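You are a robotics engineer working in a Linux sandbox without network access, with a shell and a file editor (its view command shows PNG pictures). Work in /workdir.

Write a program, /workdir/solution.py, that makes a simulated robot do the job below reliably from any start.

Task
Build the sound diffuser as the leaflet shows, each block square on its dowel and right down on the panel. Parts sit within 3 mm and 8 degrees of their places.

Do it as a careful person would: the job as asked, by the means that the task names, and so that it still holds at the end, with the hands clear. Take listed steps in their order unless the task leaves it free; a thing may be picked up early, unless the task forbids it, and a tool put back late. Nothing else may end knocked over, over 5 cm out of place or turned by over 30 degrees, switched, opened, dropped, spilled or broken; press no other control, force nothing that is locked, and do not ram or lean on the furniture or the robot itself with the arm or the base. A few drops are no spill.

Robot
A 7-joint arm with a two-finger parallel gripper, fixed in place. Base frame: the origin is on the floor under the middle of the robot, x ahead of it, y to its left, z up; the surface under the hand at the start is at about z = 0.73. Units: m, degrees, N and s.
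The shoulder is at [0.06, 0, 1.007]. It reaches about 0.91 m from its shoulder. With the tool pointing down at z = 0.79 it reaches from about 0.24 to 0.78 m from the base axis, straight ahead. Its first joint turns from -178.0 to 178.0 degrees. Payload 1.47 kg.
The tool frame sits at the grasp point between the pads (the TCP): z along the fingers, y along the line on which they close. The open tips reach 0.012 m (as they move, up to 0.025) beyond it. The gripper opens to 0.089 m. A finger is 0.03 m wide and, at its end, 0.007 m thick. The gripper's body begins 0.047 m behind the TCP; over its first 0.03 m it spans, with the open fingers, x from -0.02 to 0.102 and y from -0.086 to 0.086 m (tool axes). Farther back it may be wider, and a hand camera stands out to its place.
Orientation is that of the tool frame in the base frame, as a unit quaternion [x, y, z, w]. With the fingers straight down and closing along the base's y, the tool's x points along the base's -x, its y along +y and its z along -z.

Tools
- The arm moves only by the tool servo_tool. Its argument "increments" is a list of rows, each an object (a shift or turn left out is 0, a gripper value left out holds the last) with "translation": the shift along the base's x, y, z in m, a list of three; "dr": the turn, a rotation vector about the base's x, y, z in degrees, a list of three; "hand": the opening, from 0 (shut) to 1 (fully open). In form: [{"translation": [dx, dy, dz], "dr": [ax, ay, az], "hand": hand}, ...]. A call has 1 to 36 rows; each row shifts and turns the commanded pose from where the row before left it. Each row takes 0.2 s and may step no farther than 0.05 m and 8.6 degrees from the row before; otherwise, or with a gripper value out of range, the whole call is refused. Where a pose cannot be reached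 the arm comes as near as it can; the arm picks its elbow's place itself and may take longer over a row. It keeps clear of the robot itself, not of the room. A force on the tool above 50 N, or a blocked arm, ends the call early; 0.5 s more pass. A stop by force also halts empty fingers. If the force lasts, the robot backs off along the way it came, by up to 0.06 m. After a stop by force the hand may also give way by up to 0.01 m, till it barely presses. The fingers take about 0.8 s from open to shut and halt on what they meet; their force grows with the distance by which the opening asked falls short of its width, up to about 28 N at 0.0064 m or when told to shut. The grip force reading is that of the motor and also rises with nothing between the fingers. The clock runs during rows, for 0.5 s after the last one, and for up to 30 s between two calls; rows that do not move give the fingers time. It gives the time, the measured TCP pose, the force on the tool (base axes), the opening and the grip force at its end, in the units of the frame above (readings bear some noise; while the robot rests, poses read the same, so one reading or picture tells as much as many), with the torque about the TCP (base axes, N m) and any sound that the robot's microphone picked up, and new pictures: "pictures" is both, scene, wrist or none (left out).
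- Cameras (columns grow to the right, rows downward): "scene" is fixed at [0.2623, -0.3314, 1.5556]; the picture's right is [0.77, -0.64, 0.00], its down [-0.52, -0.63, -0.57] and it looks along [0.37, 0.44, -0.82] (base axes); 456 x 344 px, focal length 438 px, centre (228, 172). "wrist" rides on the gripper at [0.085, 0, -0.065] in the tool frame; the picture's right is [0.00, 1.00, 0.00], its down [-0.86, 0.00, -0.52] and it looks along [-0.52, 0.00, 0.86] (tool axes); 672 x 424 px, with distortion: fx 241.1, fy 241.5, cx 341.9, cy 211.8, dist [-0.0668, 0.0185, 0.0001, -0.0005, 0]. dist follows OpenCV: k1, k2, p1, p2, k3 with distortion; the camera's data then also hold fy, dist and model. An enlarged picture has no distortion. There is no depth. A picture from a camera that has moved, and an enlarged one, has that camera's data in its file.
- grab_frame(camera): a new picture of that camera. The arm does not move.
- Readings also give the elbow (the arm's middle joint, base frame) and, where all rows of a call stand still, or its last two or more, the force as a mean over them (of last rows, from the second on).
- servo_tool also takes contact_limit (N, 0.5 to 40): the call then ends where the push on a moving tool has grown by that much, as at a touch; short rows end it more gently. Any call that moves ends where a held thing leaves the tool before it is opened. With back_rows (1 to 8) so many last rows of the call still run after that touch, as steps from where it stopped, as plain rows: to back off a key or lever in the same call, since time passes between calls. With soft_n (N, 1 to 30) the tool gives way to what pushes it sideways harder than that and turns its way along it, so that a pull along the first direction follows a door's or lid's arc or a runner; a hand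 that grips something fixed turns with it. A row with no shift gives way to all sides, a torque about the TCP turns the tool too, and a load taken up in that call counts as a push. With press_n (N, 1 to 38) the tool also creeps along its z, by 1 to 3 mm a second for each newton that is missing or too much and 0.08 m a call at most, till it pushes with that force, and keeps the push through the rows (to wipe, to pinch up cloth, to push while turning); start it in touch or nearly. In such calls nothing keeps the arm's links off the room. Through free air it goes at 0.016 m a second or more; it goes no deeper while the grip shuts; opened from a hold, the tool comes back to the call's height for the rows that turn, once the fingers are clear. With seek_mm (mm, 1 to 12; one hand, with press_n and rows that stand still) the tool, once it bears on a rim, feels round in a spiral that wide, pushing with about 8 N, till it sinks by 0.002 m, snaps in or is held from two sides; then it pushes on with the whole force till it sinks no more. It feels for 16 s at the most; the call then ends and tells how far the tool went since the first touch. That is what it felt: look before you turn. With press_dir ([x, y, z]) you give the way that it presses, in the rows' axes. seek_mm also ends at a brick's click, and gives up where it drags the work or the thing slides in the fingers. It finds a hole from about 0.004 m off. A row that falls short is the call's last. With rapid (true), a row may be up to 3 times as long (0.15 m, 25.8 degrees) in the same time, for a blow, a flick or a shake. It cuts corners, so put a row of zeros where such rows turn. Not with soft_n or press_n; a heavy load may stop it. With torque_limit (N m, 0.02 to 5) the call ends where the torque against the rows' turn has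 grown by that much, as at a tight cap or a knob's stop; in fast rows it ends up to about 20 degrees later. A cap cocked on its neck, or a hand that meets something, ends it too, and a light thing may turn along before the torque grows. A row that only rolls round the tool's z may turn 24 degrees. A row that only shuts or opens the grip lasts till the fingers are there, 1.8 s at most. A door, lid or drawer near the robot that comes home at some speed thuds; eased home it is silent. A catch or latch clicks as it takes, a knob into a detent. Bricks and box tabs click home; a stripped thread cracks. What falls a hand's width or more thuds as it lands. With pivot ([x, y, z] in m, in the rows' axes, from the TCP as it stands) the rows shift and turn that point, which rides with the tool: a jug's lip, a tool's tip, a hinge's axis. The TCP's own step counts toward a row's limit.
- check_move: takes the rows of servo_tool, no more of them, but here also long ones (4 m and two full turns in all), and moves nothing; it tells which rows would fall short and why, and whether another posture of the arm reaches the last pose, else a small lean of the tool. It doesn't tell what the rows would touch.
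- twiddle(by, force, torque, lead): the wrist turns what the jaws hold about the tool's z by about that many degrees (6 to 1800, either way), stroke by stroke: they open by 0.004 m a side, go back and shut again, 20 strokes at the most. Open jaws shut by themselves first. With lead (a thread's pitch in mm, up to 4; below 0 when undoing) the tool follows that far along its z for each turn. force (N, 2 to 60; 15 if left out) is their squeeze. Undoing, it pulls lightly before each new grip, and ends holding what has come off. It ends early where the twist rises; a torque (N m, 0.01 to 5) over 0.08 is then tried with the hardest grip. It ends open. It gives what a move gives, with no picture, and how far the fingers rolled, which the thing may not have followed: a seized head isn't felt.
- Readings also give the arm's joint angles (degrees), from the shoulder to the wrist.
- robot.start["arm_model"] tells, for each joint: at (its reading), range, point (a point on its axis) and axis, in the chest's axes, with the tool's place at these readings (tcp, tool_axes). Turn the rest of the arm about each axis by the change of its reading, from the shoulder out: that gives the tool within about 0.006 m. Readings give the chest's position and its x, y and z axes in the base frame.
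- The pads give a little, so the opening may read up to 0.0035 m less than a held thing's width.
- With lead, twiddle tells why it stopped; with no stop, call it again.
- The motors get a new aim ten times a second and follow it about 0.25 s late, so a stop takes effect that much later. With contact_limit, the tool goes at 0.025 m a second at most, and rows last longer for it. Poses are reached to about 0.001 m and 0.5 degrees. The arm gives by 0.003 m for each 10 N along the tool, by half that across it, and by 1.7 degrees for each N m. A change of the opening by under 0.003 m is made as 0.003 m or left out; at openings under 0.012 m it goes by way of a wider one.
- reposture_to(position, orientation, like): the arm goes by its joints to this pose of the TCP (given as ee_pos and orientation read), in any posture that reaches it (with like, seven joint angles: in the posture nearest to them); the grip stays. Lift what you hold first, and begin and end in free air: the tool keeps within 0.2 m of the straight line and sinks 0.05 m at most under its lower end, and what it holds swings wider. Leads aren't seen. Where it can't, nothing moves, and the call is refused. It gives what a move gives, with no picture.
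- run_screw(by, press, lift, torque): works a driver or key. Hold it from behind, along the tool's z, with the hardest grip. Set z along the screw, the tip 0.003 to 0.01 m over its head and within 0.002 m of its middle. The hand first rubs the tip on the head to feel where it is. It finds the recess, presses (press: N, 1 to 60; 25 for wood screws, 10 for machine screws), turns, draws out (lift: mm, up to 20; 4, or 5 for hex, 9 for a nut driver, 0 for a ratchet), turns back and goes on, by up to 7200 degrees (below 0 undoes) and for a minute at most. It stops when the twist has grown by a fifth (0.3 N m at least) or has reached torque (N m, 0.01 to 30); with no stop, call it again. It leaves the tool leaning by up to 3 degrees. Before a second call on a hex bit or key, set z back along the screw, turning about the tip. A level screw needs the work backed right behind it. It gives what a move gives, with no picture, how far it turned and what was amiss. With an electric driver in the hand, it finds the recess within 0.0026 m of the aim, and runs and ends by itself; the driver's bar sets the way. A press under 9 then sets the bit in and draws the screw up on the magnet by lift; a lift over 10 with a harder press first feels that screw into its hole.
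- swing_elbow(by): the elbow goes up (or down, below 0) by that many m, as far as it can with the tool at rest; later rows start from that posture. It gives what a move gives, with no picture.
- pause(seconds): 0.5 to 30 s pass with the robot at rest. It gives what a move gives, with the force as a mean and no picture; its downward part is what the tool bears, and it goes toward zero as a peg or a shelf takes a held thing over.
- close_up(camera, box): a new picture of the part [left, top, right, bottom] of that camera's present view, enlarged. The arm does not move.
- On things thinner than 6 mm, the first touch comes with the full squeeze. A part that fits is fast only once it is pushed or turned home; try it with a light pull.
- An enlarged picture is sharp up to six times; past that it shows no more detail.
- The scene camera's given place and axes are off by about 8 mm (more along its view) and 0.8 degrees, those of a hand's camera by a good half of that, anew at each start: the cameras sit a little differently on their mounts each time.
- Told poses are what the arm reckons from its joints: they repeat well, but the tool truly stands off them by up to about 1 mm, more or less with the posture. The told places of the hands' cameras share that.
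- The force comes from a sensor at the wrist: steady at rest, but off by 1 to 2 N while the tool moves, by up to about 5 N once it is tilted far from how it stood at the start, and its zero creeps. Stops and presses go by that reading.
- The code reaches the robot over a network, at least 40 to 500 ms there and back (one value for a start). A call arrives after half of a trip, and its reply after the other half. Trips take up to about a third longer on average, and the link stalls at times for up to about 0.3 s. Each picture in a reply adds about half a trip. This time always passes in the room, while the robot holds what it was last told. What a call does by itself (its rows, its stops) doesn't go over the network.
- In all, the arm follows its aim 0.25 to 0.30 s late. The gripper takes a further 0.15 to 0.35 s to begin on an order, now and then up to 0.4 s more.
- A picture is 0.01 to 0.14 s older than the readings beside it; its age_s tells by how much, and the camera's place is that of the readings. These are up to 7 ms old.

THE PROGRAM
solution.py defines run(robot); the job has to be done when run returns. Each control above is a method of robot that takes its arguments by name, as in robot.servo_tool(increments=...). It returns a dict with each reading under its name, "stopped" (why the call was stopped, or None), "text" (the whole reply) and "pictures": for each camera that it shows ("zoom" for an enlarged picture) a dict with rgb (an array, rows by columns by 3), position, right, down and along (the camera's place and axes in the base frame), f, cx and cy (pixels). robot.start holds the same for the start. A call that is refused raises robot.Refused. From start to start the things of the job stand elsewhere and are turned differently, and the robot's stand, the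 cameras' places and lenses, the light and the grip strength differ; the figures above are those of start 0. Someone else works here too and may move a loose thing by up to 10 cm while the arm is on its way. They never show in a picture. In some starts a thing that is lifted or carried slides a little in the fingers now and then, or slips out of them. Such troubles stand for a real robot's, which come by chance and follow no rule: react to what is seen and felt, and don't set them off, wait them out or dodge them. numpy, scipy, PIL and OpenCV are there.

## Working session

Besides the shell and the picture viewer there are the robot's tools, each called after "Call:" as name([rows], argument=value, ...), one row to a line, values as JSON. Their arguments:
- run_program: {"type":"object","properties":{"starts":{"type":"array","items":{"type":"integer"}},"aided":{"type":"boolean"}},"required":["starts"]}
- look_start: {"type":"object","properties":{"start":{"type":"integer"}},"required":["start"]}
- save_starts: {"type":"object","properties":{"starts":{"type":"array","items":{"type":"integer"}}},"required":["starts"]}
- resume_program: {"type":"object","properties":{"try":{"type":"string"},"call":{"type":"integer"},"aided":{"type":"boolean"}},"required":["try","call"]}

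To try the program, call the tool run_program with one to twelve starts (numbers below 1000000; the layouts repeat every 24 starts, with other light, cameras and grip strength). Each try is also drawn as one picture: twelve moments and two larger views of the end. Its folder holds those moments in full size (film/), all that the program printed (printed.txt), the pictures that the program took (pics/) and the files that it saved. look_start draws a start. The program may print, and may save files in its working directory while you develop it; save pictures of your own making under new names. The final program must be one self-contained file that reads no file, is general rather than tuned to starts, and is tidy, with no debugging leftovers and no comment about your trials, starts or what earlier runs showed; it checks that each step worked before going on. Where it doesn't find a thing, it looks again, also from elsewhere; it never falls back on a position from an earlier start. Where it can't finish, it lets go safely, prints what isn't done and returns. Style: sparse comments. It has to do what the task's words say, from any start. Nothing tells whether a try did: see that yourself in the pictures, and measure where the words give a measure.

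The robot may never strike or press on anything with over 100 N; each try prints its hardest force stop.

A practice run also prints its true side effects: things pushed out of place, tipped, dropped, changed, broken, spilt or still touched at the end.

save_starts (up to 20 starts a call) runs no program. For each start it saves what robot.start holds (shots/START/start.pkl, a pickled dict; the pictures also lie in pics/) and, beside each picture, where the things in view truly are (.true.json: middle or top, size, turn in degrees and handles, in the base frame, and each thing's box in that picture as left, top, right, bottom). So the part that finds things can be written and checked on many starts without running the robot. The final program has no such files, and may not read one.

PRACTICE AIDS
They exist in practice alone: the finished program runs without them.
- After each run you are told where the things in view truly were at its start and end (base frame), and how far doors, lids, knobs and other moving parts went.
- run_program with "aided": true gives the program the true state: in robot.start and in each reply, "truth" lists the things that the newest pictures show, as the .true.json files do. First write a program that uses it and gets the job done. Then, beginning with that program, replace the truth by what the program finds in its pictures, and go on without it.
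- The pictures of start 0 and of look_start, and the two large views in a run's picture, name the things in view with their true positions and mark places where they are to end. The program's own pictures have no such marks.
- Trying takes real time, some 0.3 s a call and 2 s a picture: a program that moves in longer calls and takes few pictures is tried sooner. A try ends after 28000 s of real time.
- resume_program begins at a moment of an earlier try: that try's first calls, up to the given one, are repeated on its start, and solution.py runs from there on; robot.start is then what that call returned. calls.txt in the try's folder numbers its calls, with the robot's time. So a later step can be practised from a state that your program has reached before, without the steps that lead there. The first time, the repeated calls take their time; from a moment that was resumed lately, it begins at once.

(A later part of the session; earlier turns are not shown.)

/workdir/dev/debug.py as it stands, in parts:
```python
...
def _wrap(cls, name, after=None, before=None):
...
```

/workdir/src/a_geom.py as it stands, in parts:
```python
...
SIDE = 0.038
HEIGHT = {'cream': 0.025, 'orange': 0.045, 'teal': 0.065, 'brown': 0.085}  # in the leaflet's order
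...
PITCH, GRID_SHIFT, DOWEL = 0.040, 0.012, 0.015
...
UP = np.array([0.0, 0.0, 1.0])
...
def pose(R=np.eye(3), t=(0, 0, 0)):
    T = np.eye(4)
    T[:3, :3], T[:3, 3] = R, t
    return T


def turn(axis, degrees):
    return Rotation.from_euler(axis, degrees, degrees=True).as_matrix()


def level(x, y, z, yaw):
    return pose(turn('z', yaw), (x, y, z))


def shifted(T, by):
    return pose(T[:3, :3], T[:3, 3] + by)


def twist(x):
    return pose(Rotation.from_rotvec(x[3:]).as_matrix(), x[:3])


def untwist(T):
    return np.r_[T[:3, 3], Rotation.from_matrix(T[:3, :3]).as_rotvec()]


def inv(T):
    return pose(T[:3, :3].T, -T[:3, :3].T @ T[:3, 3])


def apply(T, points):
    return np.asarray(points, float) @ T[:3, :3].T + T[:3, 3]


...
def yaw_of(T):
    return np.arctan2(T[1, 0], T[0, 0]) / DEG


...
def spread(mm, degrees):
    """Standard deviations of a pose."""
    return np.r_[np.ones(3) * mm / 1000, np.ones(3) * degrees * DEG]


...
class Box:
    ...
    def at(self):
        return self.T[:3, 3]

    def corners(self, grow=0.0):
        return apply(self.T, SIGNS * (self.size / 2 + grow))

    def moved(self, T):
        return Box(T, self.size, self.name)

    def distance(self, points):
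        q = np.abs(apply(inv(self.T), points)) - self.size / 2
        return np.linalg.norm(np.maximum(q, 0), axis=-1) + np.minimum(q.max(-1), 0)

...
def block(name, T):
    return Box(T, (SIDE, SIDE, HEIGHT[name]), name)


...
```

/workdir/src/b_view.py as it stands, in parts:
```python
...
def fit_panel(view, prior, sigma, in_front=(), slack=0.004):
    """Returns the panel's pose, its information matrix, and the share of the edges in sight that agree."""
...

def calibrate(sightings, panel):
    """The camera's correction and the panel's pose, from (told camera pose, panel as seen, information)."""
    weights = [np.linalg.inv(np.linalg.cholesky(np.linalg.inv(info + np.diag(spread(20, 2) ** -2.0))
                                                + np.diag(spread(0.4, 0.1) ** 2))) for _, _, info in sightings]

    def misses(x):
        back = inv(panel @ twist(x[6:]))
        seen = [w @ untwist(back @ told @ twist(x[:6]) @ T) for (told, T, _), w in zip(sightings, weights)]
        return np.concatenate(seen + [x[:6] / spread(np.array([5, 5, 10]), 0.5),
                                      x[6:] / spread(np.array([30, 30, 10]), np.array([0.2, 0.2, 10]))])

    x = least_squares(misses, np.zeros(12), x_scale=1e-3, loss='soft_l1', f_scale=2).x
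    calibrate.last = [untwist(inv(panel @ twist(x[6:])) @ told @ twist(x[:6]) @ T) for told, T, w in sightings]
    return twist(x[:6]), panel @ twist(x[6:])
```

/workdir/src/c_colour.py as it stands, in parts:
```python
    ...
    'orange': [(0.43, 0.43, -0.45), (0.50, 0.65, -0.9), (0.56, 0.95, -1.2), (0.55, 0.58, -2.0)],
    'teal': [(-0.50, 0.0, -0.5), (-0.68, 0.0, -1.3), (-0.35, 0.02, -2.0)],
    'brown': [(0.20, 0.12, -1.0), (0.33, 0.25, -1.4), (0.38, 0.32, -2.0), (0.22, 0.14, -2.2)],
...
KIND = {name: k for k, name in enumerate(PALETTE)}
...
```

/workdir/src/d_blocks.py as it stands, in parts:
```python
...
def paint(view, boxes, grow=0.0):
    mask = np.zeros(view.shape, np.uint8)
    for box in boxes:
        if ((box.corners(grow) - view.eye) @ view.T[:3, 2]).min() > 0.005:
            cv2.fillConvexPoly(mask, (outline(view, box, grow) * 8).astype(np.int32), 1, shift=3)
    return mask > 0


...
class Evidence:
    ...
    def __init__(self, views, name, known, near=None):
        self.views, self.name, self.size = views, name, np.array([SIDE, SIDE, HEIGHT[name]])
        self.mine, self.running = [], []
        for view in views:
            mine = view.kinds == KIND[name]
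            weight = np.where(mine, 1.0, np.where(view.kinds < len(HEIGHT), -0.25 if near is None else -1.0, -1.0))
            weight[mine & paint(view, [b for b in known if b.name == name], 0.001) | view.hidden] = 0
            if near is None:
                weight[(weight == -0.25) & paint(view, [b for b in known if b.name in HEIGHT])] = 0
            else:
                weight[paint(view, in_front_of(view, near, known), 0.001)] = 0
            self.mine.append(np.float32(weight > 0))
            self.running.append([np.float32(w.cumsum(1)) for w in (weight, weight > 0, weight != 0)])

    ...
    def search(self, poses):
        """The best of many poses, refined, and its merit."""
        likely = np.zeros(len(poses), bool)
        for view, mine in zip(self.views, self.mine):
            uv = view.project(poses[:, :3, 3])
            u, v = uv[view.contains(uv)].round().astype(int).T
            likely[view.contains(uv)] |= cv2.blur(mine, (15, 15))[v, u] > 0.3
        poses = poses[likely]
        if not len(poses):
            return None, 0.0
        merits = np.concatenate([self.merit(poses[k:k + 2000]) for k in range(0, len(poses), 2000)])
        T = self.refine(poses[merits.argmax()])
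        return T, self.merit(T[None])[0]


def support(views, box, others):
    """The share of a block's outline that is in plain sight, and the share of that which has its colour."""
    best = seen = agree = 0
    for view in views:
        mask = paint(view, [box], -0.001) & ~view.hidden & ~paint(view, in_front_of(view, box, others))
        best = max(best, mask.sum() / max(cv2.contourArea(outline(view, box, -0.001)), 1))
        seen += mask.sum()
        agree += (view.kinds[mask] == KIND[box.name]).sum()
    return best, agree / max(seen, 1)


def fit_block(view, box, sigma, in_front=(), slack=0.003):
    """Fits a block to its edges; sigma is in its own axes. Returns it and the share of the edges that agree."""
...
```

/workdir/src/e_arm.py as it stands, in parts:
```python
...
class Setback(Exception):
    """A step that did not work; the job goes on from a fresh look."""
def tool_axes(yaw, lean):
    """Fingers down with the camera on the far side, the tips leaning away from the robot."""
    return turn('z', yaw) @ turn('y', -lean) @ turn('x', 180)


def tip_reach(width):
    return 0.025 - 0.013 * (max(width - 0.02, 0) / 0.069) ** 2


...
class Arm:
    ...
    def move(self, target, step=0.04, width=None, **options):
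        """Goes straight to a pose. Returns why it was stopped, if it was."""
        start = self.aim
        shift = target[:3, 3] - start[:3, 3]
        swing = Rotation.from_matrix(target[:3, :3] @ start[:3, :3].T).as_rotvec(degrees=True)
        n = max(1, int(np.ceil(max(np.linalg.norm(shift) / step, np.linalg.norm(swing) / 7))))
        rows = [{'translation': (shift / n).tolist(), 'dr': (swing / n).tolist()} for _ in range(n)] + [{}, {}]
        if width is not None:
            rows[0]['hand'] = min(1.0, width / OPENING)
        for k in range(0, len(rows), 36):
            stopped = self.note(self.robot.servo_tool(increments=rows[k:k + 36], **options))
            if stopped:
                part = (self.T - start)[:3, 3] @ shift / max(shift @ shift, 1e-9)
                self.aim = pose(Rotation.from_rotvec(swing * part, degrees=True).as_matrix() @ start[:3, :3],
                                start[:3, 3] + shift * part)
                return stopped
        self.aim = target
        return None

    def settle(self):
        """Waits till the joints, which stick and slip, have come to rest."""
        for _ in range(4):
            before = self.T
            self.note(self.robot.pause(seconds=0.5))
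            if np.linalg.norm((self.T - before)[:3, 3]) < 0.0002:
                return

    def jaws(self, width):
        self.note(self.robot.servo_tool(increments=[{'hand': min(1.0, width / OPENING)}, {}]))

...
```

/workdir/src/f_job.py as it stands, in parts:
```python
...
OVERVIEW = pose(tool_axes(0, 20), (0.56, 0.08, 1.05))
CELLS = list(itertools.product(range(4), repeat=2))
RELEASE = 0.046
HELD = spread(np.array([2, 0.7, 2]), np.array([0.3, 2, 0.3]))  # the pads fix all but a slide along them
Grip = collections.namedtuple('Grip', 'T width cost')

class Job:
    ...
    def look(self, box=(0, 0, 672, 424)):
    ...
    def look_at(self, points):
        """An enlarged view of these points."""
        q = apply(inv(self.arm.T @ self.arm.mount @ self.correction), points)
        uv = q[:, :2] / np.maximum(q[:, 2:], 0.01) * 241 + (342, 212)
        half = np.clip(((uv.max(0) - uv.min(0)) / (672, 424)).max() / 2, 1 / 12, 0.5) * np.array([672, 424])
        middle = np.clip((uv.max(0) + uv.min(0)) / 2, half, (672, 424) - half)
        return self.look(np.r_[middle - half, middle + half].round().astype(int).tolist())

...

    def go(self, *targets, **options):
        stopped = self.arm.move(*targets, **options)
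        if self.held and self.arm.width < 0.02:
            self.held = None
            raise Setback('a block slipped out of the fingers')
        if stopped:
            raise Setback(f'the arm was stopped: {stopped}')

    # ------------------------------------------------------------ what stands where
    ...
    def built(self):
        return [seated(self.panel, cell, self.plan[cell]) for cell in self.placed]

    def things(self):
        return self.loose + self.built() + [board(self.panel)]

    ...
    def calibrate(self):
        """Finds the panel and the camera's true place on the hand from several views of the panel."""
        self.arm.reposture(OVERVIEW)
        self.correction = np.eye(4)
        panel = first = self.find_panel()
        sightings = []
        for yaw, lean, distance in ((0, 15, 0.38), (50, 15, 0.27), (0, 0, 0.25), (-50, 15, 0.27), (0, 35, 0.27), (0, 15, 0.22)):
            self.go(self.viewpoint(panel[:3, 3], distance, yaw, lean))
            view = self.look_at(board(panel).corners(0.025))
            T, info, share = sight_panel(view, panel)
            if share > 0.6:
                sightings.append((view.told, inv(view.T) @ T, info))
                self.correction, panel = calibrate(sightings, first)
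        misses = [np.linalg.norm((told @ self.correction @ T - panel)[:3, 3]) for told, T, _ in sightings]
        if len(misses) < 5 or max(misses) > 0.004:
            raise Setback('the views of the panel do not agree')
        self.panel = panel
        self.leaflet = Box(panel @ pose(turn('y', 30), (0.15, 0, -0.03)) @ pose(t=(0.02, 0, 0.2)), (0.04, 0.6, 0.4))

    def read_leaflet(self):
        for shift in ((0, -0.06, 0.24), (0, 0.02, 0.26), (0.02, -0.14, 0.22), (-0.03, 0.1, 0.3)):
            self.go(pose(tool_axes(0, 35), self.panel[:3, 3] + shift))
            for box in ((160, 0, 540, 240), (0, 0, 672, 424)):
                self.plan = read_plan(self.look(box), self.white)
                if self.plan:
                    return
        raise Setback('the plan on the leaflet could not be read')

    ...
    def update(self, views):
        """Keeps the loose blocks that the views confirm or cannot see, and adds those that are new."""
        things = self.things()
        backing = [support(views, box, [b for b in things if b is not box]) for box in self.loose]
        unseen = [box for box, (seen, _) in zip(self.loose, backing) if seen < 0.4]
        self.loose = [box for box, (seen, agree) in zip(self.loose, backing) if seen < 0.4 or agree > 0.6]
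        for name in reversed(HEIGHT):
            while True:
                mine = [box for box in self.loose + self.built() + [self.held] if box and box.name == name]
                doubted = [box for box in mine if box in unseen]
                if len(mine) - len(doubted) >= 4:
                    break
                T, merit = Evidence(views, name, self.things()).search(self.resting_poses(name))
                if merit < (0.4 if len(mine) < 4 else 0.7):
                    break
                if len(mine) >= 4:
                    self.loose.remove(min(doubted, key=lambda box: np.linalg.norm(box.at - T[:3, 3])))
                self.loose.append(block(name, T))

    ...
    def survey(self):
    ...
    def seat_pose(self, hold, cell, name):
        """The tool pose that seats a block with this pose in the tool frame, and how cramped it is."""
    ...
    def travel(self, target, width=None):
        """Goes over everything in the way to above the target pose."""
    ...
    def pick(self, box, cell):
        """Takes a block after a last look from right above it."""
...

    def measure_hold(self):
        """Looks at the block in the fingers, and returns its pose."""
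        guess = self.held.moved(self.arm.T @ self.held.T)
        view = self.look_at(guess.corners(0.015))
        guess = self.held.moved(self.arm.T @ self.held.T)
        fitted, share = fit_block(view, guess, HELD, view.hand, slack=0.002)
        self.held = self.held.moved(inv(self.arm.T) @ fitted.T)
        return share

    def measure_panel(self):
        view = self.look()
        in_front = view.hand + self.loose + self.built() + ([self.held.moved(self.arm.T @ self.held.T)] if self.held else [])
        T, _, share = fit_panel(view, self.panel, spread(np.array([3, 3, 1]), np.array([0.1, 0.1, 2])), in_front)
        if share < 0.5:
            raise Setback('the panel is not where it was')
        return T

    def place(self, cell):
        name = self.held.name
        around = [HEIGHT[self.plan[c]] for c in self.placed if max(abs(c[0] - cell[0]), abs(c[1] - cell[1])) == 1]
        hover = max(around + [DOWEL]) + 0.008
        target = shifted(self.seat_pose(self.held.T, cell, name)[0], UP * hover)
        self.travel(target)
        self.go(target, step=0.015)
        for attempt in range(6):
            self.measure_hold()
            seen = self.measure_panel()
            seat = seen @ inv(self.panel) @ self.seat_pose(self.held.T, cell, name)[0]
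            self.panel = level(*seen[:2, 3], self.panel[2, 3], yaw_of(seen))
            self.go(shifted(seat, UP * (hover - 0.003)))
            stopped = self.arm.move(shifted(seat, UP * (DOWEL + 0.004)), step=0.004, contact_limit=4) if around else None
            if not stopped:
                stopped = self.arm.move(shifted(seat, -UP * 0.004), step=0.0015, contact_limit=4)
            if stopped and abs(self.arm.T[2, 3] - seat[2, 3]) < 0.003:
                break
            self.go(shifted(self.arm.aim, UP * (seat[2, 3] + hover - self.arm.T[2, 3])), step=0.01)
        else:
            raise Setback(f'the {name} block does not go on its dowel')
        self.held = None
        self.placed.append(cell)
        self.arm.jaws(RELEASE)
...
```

View /workdir/pics/a.png

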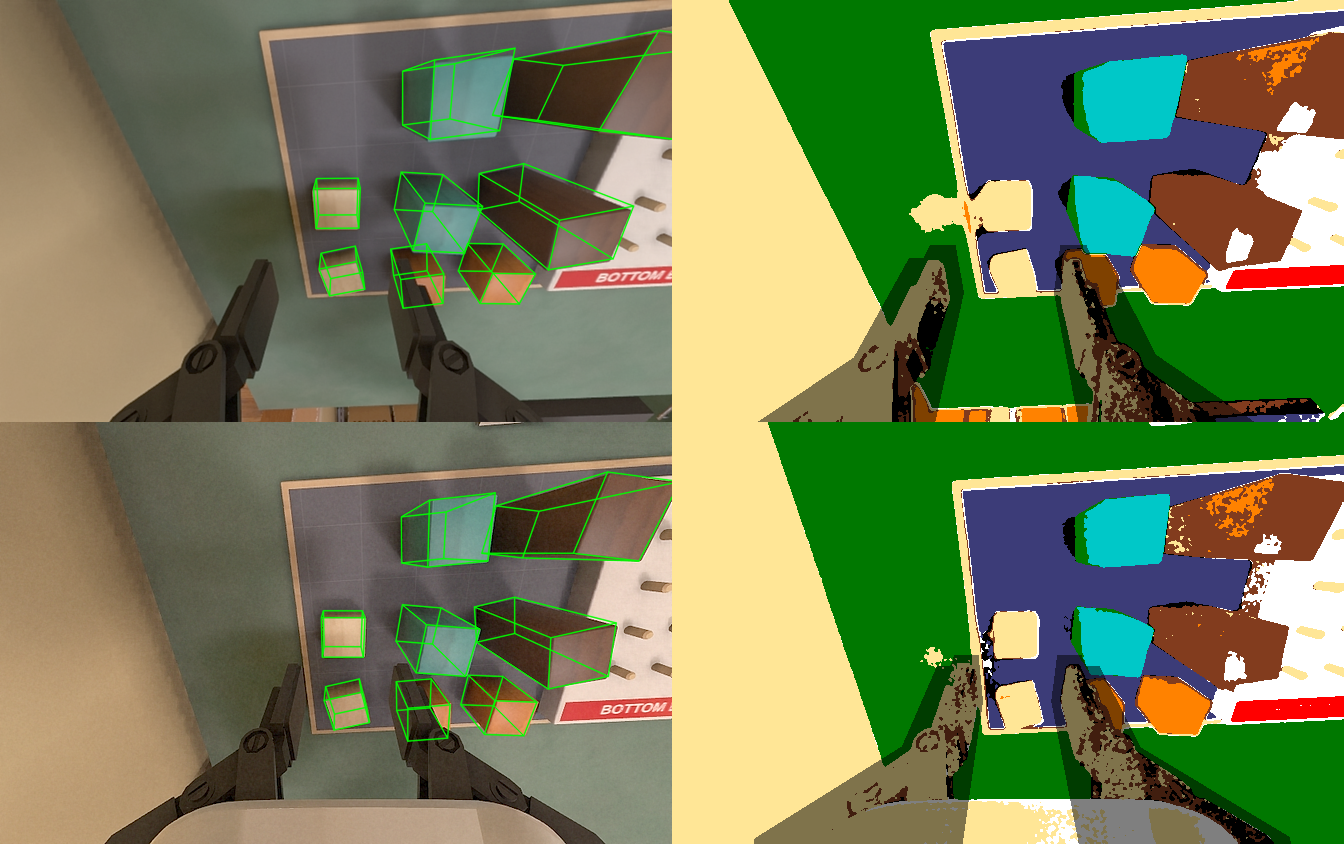

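```bash
cd /workdir
cat > /tmp/e.py <<'E'
s=open('/workdir/src/e_arm.py').read()
s=s.replace('''                part = (self.T - start)[:3, 3] @ shift / max(shift @ shift, 1e-9)
                self.aim = pose(Rotation.from_rotvec(swing * part, degrees=True).as_matrix() @ start[:3, :3],
                                start[:3, 3] + shift * part)
                return stopped
        self.aim = target
        return None
''','''                part = (self.T - start)[:3, 3] @ shift / max(shift @ shift, 1e-9)
                self.aim = between(start, target, part) if "row's line" in stopped else self.T
                return stopped
        # The commanded pose creeps away from the sum of the rows; the readings scatter about it.
        self.aim = target if options else between(target, self.T, 0.25)
        return None
''')
open('/workdir/src/e_arm.py','w').write(s)
s=open('/workdir/src/a_geom.py').read()
s=s.replace('''def inv(T):''','''def inv(T):''').replace('''def apply(T, points):''','''def between(start, end, part):
    return start @ twist(untwist(inv(start) @ end) * part)


def apply(T, points):''')
open('/workdir/src/a_geom.py','w').write(s)
s=open('/workdir/src/b_view.py').read()
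s=s.replace('''def calibrate(sightings, panel):''','''def calibrate(sightings, panel, height_mm):''').replace("np.array([30, 30, 10])","np.array([30, 30, height_mm])")
open('/workdir/src/b_view.py','w').write(s)
s=open('/workdir/src/c_colour.py').read()
s=s.replace("(-0.35, 0.02, -2.0)],","(-0.35, 0.02, -2.0), (-0.17, 0.05, -2.0)],")
open('/workdir/src/c_colour.py','w').write(s)
s=open('/workdir/src/d_blocks.py').read()
s=s.replace("0.001) | view.hidden] = 0","0.001) | view.hidden] = 0\n            weight[view.kinds == KIND['black']] = 0")
s=s.replace("        mask = paint(view, [box], -0.001) & ~view.hidden &","        mask = paint(view, [box], -0.001) & ~view.hidden & (view.kinds != KIND['black']) &")
s=s.replace('''        poses = poses[likely]
''','''        poses = poses[likely]
        for box in self.known:
            poses = poses[box.distance(poses[:, :3, 3]) > 0.7 * min(self.size) / 2]
''').replace("        self.mine, self.running = [], []","        self.known, self.mine, self.running = known, [], []")
open('/workdir/src/d_blocks.py','w').write(s)

s=open('/workdir/src/f_job.py').read()
s=s.replace('''    def go(self, *targets, **options):
        stopped = self.arm.move(*targets, **options)
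        if self.held and self.arm.width < 0.02:
            self.held = None
            raise Setback('a block slipped out of the fingers')
        if stopped:
            raise Setback(f'the arm was stopped: {stopped}')
''','''    def feel(self, target, **options):
        """Moves to a pose, and tells whether something stopped the arm."""
        stopped = self.arm.move(target, **options)
        if self.held and (self.arm.width < 0.02 or 'left the tool' in (stopped or '')):
            self.held = None
            raise Setback('a block slipped out of the fingers')
        return stopped

    def go(self, target, **options):
        if self.feel(target, **options):
            raise Setback('the arm met something')

    def rise(self, z, step=0.02):
        if z > self.arm.aim[2, 3]:
            self.go(shifted(self.arm.aim, UP * (z - self.arm.aim[2, 3])), step=step)
''')
s=s.replace("calibrate(sightings, first)","calibrate(sightings, first, 10)")
s=s.replace('''        self.panel = panel
        self.leaflet =''','''        first[2, 3] = self.touch(panel)
        self.correction, panel = calibrate(sightings, first, 0.2)
        self.panel = level(*panel[:3, 3], yaw_of(panel))
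        self.leaflet =''')
s=s.replace('''    def read_leaflet(self):''','''    def touch(self, panel):
        """The height of the panel's face, felt beside the dowels."""
        T = panel @ pose(tool_axes(0, 0), (-0.085, 0, tip_reach(SIDE)))
        self.go(shifted(T, UP * 0.12), width=SIDE)
        self.go(shifted(T, UP * 0.035), step=0.02)
        if not self.feel(shifted(T, -UP * 0.012), step=0.002, contact_limit=3) or self.arm.T[2, 3] > T[2, 3] + 0.009:
            raise Setback('the panel could not be felt')
        z = self.arm.T[2, 3] - tip_reach(SIDE)
        self.rise(z + 0.15)
        return z

    def read_leaflet(self):''')
s=s.replace('''                if merit < (0.4 if len(mine) < 4 else 0.7):
                    break
''','''                if merit < 0.4:
                    break
                seen, agree = support(views, block(name, T), self.things())
                if agree < 0.65 or seen < (0.3 if len(mine) < 4 else 0.7):
                    break
''')
a=s.index('    def measure_hold')
s=s[:a]+'''    def measure_hold(self):
        """Looks at the block in the fingers, which may have slid along the pads."""
        guess = self.held.moved(self.arm.T @ self.held.T)
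        view = self.look_at(guess.corners(0.015))
        fitted, share = fit_block(view, guess, HELD, view.hand, slack=0.002)
        if share < 0.85:
            pads = self.arm.T @ pose(t=(0, 0, tip_reach(SIDE) - 0.008))
            for x, z, pitch in itertools.product((0, -0.004, 0.004), (0, 0.004, 0.008, -0.004), (0, -6, 6, -12, 12, -20, 20)):
                slid = guess.moved(pads @ pose(turn('y', pitch), (x, 0, z)) @ inv(pads) @ guess.T)
                other = fit_block(view, slid, HELD, view.hand, slack=0.004)
                if other[1] > share + 0.05:
                    fitted, share = other
                if share > 0.9:
                    break
        if share < 0.55:
            raise Setback('the block in the fingers cannot be made out')
        self.held = self.held.moved(inv(self.arm.T) @ fitted.T)
        return share

    def measure_panel(self):
        view = self.look()
        in_front = view.hand + self.loose + self.built() + ([self.held.moved(self.arm.T @ self.held.T)] if self.held else [])
        T, _, share = fit_panel(view, self.panel, spread(np.array([3, 3, 1]), np.array([0.1, 0.1, 2])), in_front)
        if share < 0.5:
            raise Setback('the panel is not where it was')
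        self.panel = level(*T[:2, 3], self.panel[2, 3], yaw_of(T))
        return T

    def place(self, cell):
        name = self.held.name
        around = [HEIGHT[self.plan[c]] for c in self.placed if max(abs(c[0] - cell[0]), abs(c[1] - cell[1])) == 1]
        hover = max(around + [DOWEL]) + 0.008
        target = shifted(self.seat_pose(self.held.T, cell, name)[0], UP * hover)
        self.travel(shifted(target, UP * 0.012))
        self.measure_hold()
        self.go(shifted(self.seat_pose(self.held.T, cell, name)[0], UP * hover), step=0.015, contact_limit=5)
        for offset in PROBES:
            self.arm.settle()
            self.measure_hold()
            seat = self.measure_panel() @ inv(self.panel) @ self.seat_pose(self.held.T, cell, name)[0]
            seat = shifted(seat, offset)
            self.go(shifted(seat, UP * (hover - 0.003)))
            stopped = around and self.feel(shifted(seat, UP * (DOWEL + 0.004)), step=0.004, contact_limit=4)
            stopped = stopped or self.feel(shifted(seat, -UP * 0.004), step=0.001, contact_limit=9)
            if stopped and abs(self.arm.T[2, 3] - seat[2, 3]) < 0.003:
                break
            self.rise(seat[2, 3] + hover, step=0.01)
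        else:
            raise Setback(f'the {name} block does not go on its dowel')
        self.held = None
        self.placed.append(cell)
        self.arm.jaws(RELEASE)
        self.rise(self.arm.aim[2, 3] + 0.04, step=0.01)

    # ------------------------------------------------------------ the whole

    def recover(self):
        if self.held:
            raise RuntimeError('held')
        self.rise(self.floor + 0.2)
        self.survey()

    def next_step(self):
        name = next(name for name in HEIGHT if any(self.plan[c] == name for c in CELLS if c not in self.placed))
        cell = next(c for c in CELLS if self.plan[c] == name and c not in self.placed)
        blocks = [box for box in self.loose if box.name == name]
        if not blocks:
            raise Setback(f'no {name} block was found')
        box = max(blocks, key=lambda b: np.linalg.norm(b.at[:2]))
        if self.pick(box, cell):
            self.place(cell)

    def build(self):
        self.calibrate()
        self.read_leaflet()
        self.survey()
        setbacks = 0
        while len(self.placed) < len(CELLS) and setbacks < 5:
            try:
                self.next_step()
            except Setback:
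                setbacks += 1
                self.recover()
        self.rise(self.floor + 0.22)
        self.go(OVERVIEW)


def run(robot):
    Job(robot).build()
'''
s=s.replace("Grip = coll","PROBES = [np.zeros(3)] * 2 + [turn('z', a) @ (r, 0, 0) for r in (0.001, 0.0018) for a in (180, 0, 90, 270)]\nGrip = coll")
open('/workdir/src/f_job.py','w').write(s)
E
python3 /tmp/e.py; cat >> dev/debug.py <<'E'
_wrap(Job, 'touch', lambda r, b, s, p: print('TOUCH', r * 1e3, 'vision', p[2, 3] * 1e3))
E
./build.sh
```

```text
(no output)
```

Call:
run_program(starts=[0,3,25], aided=true)

```text
start 0: the program ran to its end; ended at 152 s after 97 calls; force stops 0; side effects: diffuser block12 is still touched; picture: runs/014_start0/film.png
truly, at the start (base frame, m): diffuser back panel middle [0.672, 0.081, 0.757], turned -90.0 degrees; teal wood block middle [0.75, -0.16, 0.771], turned -102.0 degrees; brown wood block middle [0.751, -0.085, 0.781], turned -95.0 degrees; orange wood block middle [0.67, -0.234, 0.761], turned -88.0 degrees; brown wood block middle [0.671, -0.084, 0.781], turned -81.0 degrees; brown wood block middle [0.753, 0.245, 0.781], turned -99.0 degrees; cream wood block middle [0.59, -0.233, 0.751], turned -92.0 degrees; teal wood block middle [0.67, -0.159, 0.771], turned -85.0 degrees; orange wood block middle [0.591, -0.083, 0.761], turned -78.0 degrees; orange wood block middle [0.593, 0.247, 0.761], turned -96.0 degrees; teal wood block middle [0.754, 0.32, 0.771], turned -89.0 degrees; brown wood block middle [0.673, 0.246, 0.781], turned -82.0 degrees; cream wood block middle [0.59, -0.158, 0.751], turned -100.0 degrees; cream wood block middle [0.675, 0.396, 0.751], turned -93.0 degrees; orange wood block middle [0.594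, 0.322, 0.761], turned -86.0 degrees; cream wood block middle [0.595, 0.397, 0.751], turned -79.0 degrees
truly, at the end (base frame, m): diffuser back panel middle [0.67, 0.081, 0.757], turned -90.0 degrees; teal wood block middle [0.75, -0.16, 0.771], turned -102.0 degrees; brown wood block middle [0.751, -0.085, 0.781], turned -95.0 degrees; orange wood block middle [0.67, -0.234, 0.761], turned -88.0 degrees; brown wood block middle [0.671, -0.084, 0.781], turned -81.0 degrees; brown wood block middle [0.754, 0.245, 0.781], turned -99.0 degrees; cream wood block middle [0.59, -0.233, 0.751], turned -92.0 degrees; teal wood block middle [0.67, -0.159, 0.771], turned -85.0 degrees; orange wood block middle [0.591, -0.083, 0.761], turned -78.0 degrees; orange wood block middle [0.594, 0.247, 0.761], turned -96.0 degrees; brown wood block middle [0.674, 0.246, 0.781], turned -82.0 degrees; cream wood block middle [0.59, -0.158, 0.751], turned -100.0 degrees; cream wood block middle [0.703, 0.099, 0.797], turned -90.0 degrees; orange wood block middle [0.594, 0.322, 0.761], turned -86.0 degrees; cream wood block middle [0.595, 0.397, 0.751], turned -79.0 degrees; teal wood block middle [0.674, 0.321, 0.771], turned -97.0 degrees
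SETBACK the cream block does not go on its dowel
placed0

start 3: the program ran to its end; ended at 733 s after 380 calls; force stops 0; side effects: diffuser block4 is still touched; picture: runs/014_start3/film.png
truly, at the start (base frame, m): diffuser back panel middle [0.62, 0.086, 0.757], turned -91.0 degrees; teal wood block middle [0.697, -0.155, 0.771], turned -103.0 degrees; brown wood block middle [0.698, -0.08, 0.781], turned -96.0 degrees; orange wood block middle [0.616, -0.229, 0.761], turned -89.0 degrees; brown wood block middle [0.618, -0.079, 0.781], turned -82.0 degrees; brown wood block middle [0.702, 0.25, 0.781], turned -100.0 degrees; cream wood block middle [0.536, -0.228, 0.751], turned -93.0 degrees; teal wood block middle [0.617, -0.154, 0.771], turned -86.0 degrees; orange wood block middle [0.538, -0.078, 0.761], turned -79.0 degrees; orange wood block middle [0.542, 0.252, 0.761], turned -97.0 degrees; teal wood block middle [0.703, 0.325, 0.771], turned -90.0 degrees; brown wood block middle [0.622, 0.251, 0.781], turned -83.0 degrees; cream wood block middle [0.537, -0.153, 0.751], turned -101.0 degrees; cream wood block middle [0.623, 0.401, 0.751], turned -94.0 degrees; orange wood block middle [0.543, 0.327, 0.761], turned -87.0 degrees; cream wood block middle [0.543, 0.402, 0.751], turned -80.0 degrees
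truly, at the end (base frame, m): diffuser back panel middle [0.619, 0.086, 0.757], turned -91.0 degrees; teal wood block middle [0.651, 0.066, 0.793], turned -91.0 degrees; brown wood block middle [0.698, -0.08, 0.781], turned -96.0 degrees; orange wood block middle [0.691, 0.065, 0.783], turned -91.0 degrees; brown wood block middle [0.618, -0.079, 0.781], turned -82.0 degrees; brown wood block middle [0.693, 0.104, 0.877], turned -91.0 degrees; cream wood block middle [0.573, 0.147, 0.773], turned -91.0 degrees; teal wood block middle [0.571, 0.027, 0.793], turned -91.0 degrees; orange wood block middle [0.573, 0.107, 0.783], turned -91.0 degrees; orange wood block middle [0.612, 0.146, 0.783], turned -91.0 degrees; teal wood block middle [0.691, 0.145, 0.793], turned -91.0 degrees; brown wood block middle [0.622, 0.251, 0.781], turned -83.0 degrees; cream wood block middle [0.572, 0.067, 0.773], turned -91.0 degrees; cream wood block middle [0.652, 0.106, 0.773], turned -91.0 degrees; orange wood block middle [0.651, 0.026, 0.783], turned -91.0 degrees; cream wood block middle [0.611, 0.027, 0.773], turned -91.0 degrees
SETBACK the brown block does not go on its dowel
placed12

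start 25: the program ran to its end; ended at 178 s after 97 calls; force stops 0; side effects: diffuser block12 is still touched; picture: runs/014_start25/film.png
truly, at the start (base frame, m): diffuser back panel middle [0.636, -0.028, 0.757], turned -92.0 degrees; teal wood block middle [0.708, -0.27, 0.771], turned -104.0 degrees; brown wood block middle [0.71, -0.195, 0.781], turned -97.0 degrees; orange wood block middle [0.625, -0.343, 0.761], turned -90.0 degrees; brown wood block middle [0.63, -0.193, 0.781], turned -83.0 degrees; brown wood block middle [0.721, 0.134, 0.781], turned -101.0 degrees; cream wood block middle [0.545, -0.34, 0.751], turned -94.0 degrees; teal wood block middle [0.628, -0.268, 0.771], turned -87.0 degrees; orange wood block middle [0.55, -0.19, 0.761], turned -80.0 degrees; orange wood block middle [0.561, 0.14, 0.761], turned -98.0 degrees; teal wood block middle [0.724, 0.209, 0.771], turned -91.0 degrees; brown wood block middle [0.641, 0.137, 0.781], turned -84.0 degrees; cream wood block middle [0.548, -0.265, 0.751], turned -102.0 degrees; cream wood block middle [0.646, 0.287, 0.751], turned -95.0 degrees; orange wood block middle [0.564, 0.215, 0.761], turned -88.0 degrees; cream wood block middle [0.566, 0.29, 0.751], turned -81.0 degrees
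truly, at the end (base frame, m): diffuser back panel middle [0.634, -0.028, 0.757], turned -92.0 degrees; teal wood block middle [0.708, -0.27, 0.771], turned -104.0 degrees; brown wood block middle [0.71, -0.195, 0.781], turned -97.0 degrees; orange wood block middle [0.625, -0.343, 0.761], turned -90.0 degrees; brown wood block middle [0.63, -0.193, 0.781], turned -83.0 degrees; brown wood block middle [0.721, 0.134, 0.781], turned -101.0 degrees; cream wood block middle [0.546, -0.34, 0.751], turned -94.0 degrees; teal wood block middle [0.628, -0.268, 0.771], turned -87.0 degrees; orange wood block middle [0.55, -0.19, 0.761], turned -80.0 degrees; orange wood block middle [0.561, 0.14, 0.761], turned -98.0 degrees; teal wood block middle [0.724, 0.209, 0.771], turned -91.0 degrees; brown wood block middle [0.641, 0.137, 0.781], turned -84.0 degrees; cream wood block middle [0.548, -0.265, 0.751], turned -102.0 degrees; cream wood block middle [0.668, -0.011, 0.798], turned -92.0 degrees; orange wood block middle [0.564, 0.215, 0.761], turned -88.0 degrees; cream wood block middle [0.566, 0.29, 0.751], turned -81.0 degrees
SETBACK the cream block does not go on its dowel
placed0
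```

```bash
cd /workdir; ls; wc -l src/*.py dev/*.py; for s in 0 3 25; do echo == $s; grep -nE "TOUCH|CAL|hold|panel" runs/014_start$s/out.txt | head -30; done
```

```text
build.sh
dev
pics
runs
shots
solution.py
src
start0
  130 src/a_geom.py
  208 src/b_view.py
   67 src/c_colour.py
  128 src/d_blocks.py
  119 src/e_arm.py
  351 src/f_job.py
   89 dev/ba.py
   42 dev/base.py
   40 dev/c1.py
   10 dev/c2.py
   36 dev/d1.py
   70 dev/debug.py
   11 dev/g1.py
   31 dev/h.py
    8 dev/m1.py
   11 dev/mont.py
   14 dev/o1.py
    9 dev/o2.py
   18 dev/p1.py
   26 dev/t1.py
   14 dev/t2.py
    7 dev/t3.py
   17 dev/t4.py
   13 dev/t5.py
   11 dev/v1.py
   42 dev/x_tol.py
 1522 total
== 0
2:  [3] picture #0 find_panel
5:    panel change [-1.    0.79  0.93  0.09 -0.32 -0.31] share 1.0
8:    panel change [ 1.42  1.76  0.52  0.02 -0.01  0.02] share 0.95
11:    panel change [ 1.71 -0.22  0.57  0.1  -0.04 -0.04] share 0.97
14:    panel change [ 0.01 -0.07  0.04  0.   -0.01 -0.01] share 0.95
17:    panel change [0.26 0.3  0.24 0.08 0.13 0.01] share 1.0
20:    panel change [-0.31 -0.17  0.07  0.   -0.19  0.01] share 0.86
25:TOUCH 761.1846880907373 vision 760.217182834314
26:CAL [ -4.09  -0.84 -14.46  -0.24   0.09   0.02] [673.2   80.25 761.14   0.     0.    -0.31]
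50:  [35] picture #12 measure_hold
51:    hold change [-0.27 -0.39 -0.06  0.02  0.08  0.03] share 0.9506172839506173
53:  [38] picture #13 measure_hold
54:    hold change [ 0.41 -0.21 -0.02  0.01 -0.07  0.02] share 0.9390243902439024
55:  [39] picture #14 measure_panel
56:    panel change [-0.21 -0.36  0.53  0.   -0.01 -0.07] share 0.94
60:  [44] picture #15 measure_hold
61:    hold change [-0.2   0.08  0.1   0.01 -0.01  0.03] share 0.9146341463414634
62:  [45] picture #16 measure_panel
63:    panel change [ 0.05 -0.03  0.6   0.01 -0.   -0.01] share 0.97
67:  [50] picture #17 measure_hold
68:    hold change [-0.29  0.07 -0.02  0.02  0.02  0.04] share 0.9876543209876543
69:  [51] picture #18 measure_panel
70:    panel change [ 0.11  0.23  0.46  0.   -0.03  0.05] share 0.96
74:  [57] picture #19 measure_hold
75:    hold change [ 0.34 -0.31  0.36 -0.   -0.03 -0.02] share 0.9512195121951219
76:  [58] picture #20 measure_panel
77:    panel change [-0.06 -0.19  0.66  0.01  0.    0.01] share 0.92
81:  [63] picture #21 measure_hold
82:    hold change [-0.15  0.22 -0.17 -0.01 -0.01 -0.  ] share 0.9012345679012346
83:  [64] picture #22 measure_panel
== 3
2:  [3] picture #0 find_panel
5:    panel change [-0.2   0.75  1.92  0.3  -0.17  0.21] share 1.0
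8:    panel change [ 1.07  0.08  0.88  0.29 -0.25  0.02] share 0.93
11:    panel change [1.06 0.32 0.62 0.08 0.04 0.02] share 0.98
14:    panel change [ 0.93  1.48 -0.18  0.13  0.18 -1.6 ] share 0.96
17:    panel change [ 1.14  0.85 -0.31  0.01  0.06 -0.22] share 1.0
20:    panel change [-0.35 -0.19 -0.08  0.38 -0.17  0.01] share 0.73
25:TOUCH 762.5846880907372 vision 764.1926733807675
26:CAL [ 3.39 -6.12 -1.95 -0.15 -0.07  0.36] [619.88  84.71 762.63   0.     0.    -1.7 ]
53:  [35] picture #12 measure_hold
54:    hold change [ 1.27  1.56  1.09 -0.02  0.07  0.02] share 0.9879518072289156
56:  [38] picture #13 measure_hold
57:    hold change [-0.17  0.04  0.02 -0.03 -0.34 -0.07] share 0.9879518072289156
58:  [39] picture #14 measure_panel
59:    panel change [-0.43  1.41  0.95  0.03 -0.05  0.04] share 1.0
63:  [44] picture #15 measure_hold
64:    hold change [ 0.04 -0.03  0.17 -0.02 -0.04 -0.05] share 1.0
65:  [45] picture #16 measure_panel
66:    panel change [-0.21 -0.09  1.16  0.02 -0.03 -0.01] share 1.0
84:  [58] picture #18 measure_hold
85:    hold change [ 0.61  1.38  0.76 -0.01 -0.21  0.01] share 1.0
87:  [61] picture #19 measure_hold
88:    hold change [ 0.32  0.16  0.03 -0.08  0.01 -0.13] share 0.963855421686747
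89:  [62] picture #20 measure_panel
90:    panel change [ 2.02 -0.34  1.29  0.05 -0.06  0.01] share 1.0
112:  [75] picture #22 measure_hold
113:    hold change [ 0.44  1.35 -3.15 -0.05 -1.27  0.  ] share 0.9024390243902439
115:  [78] picture #23 measure_hold
116:    hold change [-0.43  0.23  0.47 -0.03 -0.04 -0.05] share 0.975609756097561
117:  [79] picture #24 measure_panel
== 25
2:  [3] picture #0 find_panel
5:    panel change [ 0.37  0.5  -2.54  0.52  0.15 -0.25] share 0.99
8:    panel change [ 1.13  1.35  0.89  0.14  0.01 -0.01] share 0.85
11:    panel change [ 1.72 -0.37  0.13  0.09  0.11 -0.03] share 0.97
14:    panel change [-0.43  0.17  0.31  0.    0.03  0.  ] share 0.96
17:    panel change [ 0.08  0.14  0.22 -0.08  0.04 -0.02] share 1.0
20:    panel change [ 0.03 -0.01  0.19  0.05 -0.03  0.02] share 0.85
25:TOUCH 761.3846880907372 vision 760.840044873312
26:CAL [ 2.25 -2.36 10.6   0.1   0.43  0.22] [635.31 -27.93 761.36   0.     0.    -1.85]
49:  [35] picture #12 measure_hold
50:    hold change [-0.11 -0.12  0.31  0.02  0.23  0.04] share 1.0
52:  [38] picture #13 measure_hold
53:    hold change [ 0.44  0.01 -0.05  0.02 -0.48  0.03] share 0.8658536585365854
54:  [39] picture #14 measure_panel
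55:    panel change [ 0.16 -0.22  0.61  0.05  0.09 -0.04] share 0.96
59:  [44] picture #15 measure_hold
60:    hold change [-0.36  0.41 -0.01 -0.02  0.13 -0.03] share 0.9878048780487805
61:  [45] picture #16 measure_panel
62:    panel change [-0.01  0.35  0.58  0.06  0.1  -0.01] share 0.97
66:  [50] picture #17 measure_hold
67:    hold change [ 0.13  0.07  0.01 -0.   -0.1  -0.03] share 0.975609756097561
68:  [51] picture #18 measure_panel
69:    panel change [ 0.09 -0.34  0.75  0.06  0.1  -0.  ] share 0.93
73:  [56] picture #19 measure_hold
74:    hold change [ 0.17 -0.29  0.2   0.01  0.05 -0.03] share 0.975609756097561
75:  [57] picture #20 measure_panel
76:    panel change [-0.04 -0.06  0.72  0.05  0.08  0.01] share 0.94
80:  [62] picture #21 measure_hold
81:    hold change [-0.04 -0.05 -0.11 -0.01 -0.04 -0.02] share 0.8645833333333334
82:  [63] picture #22 measure_panel
```

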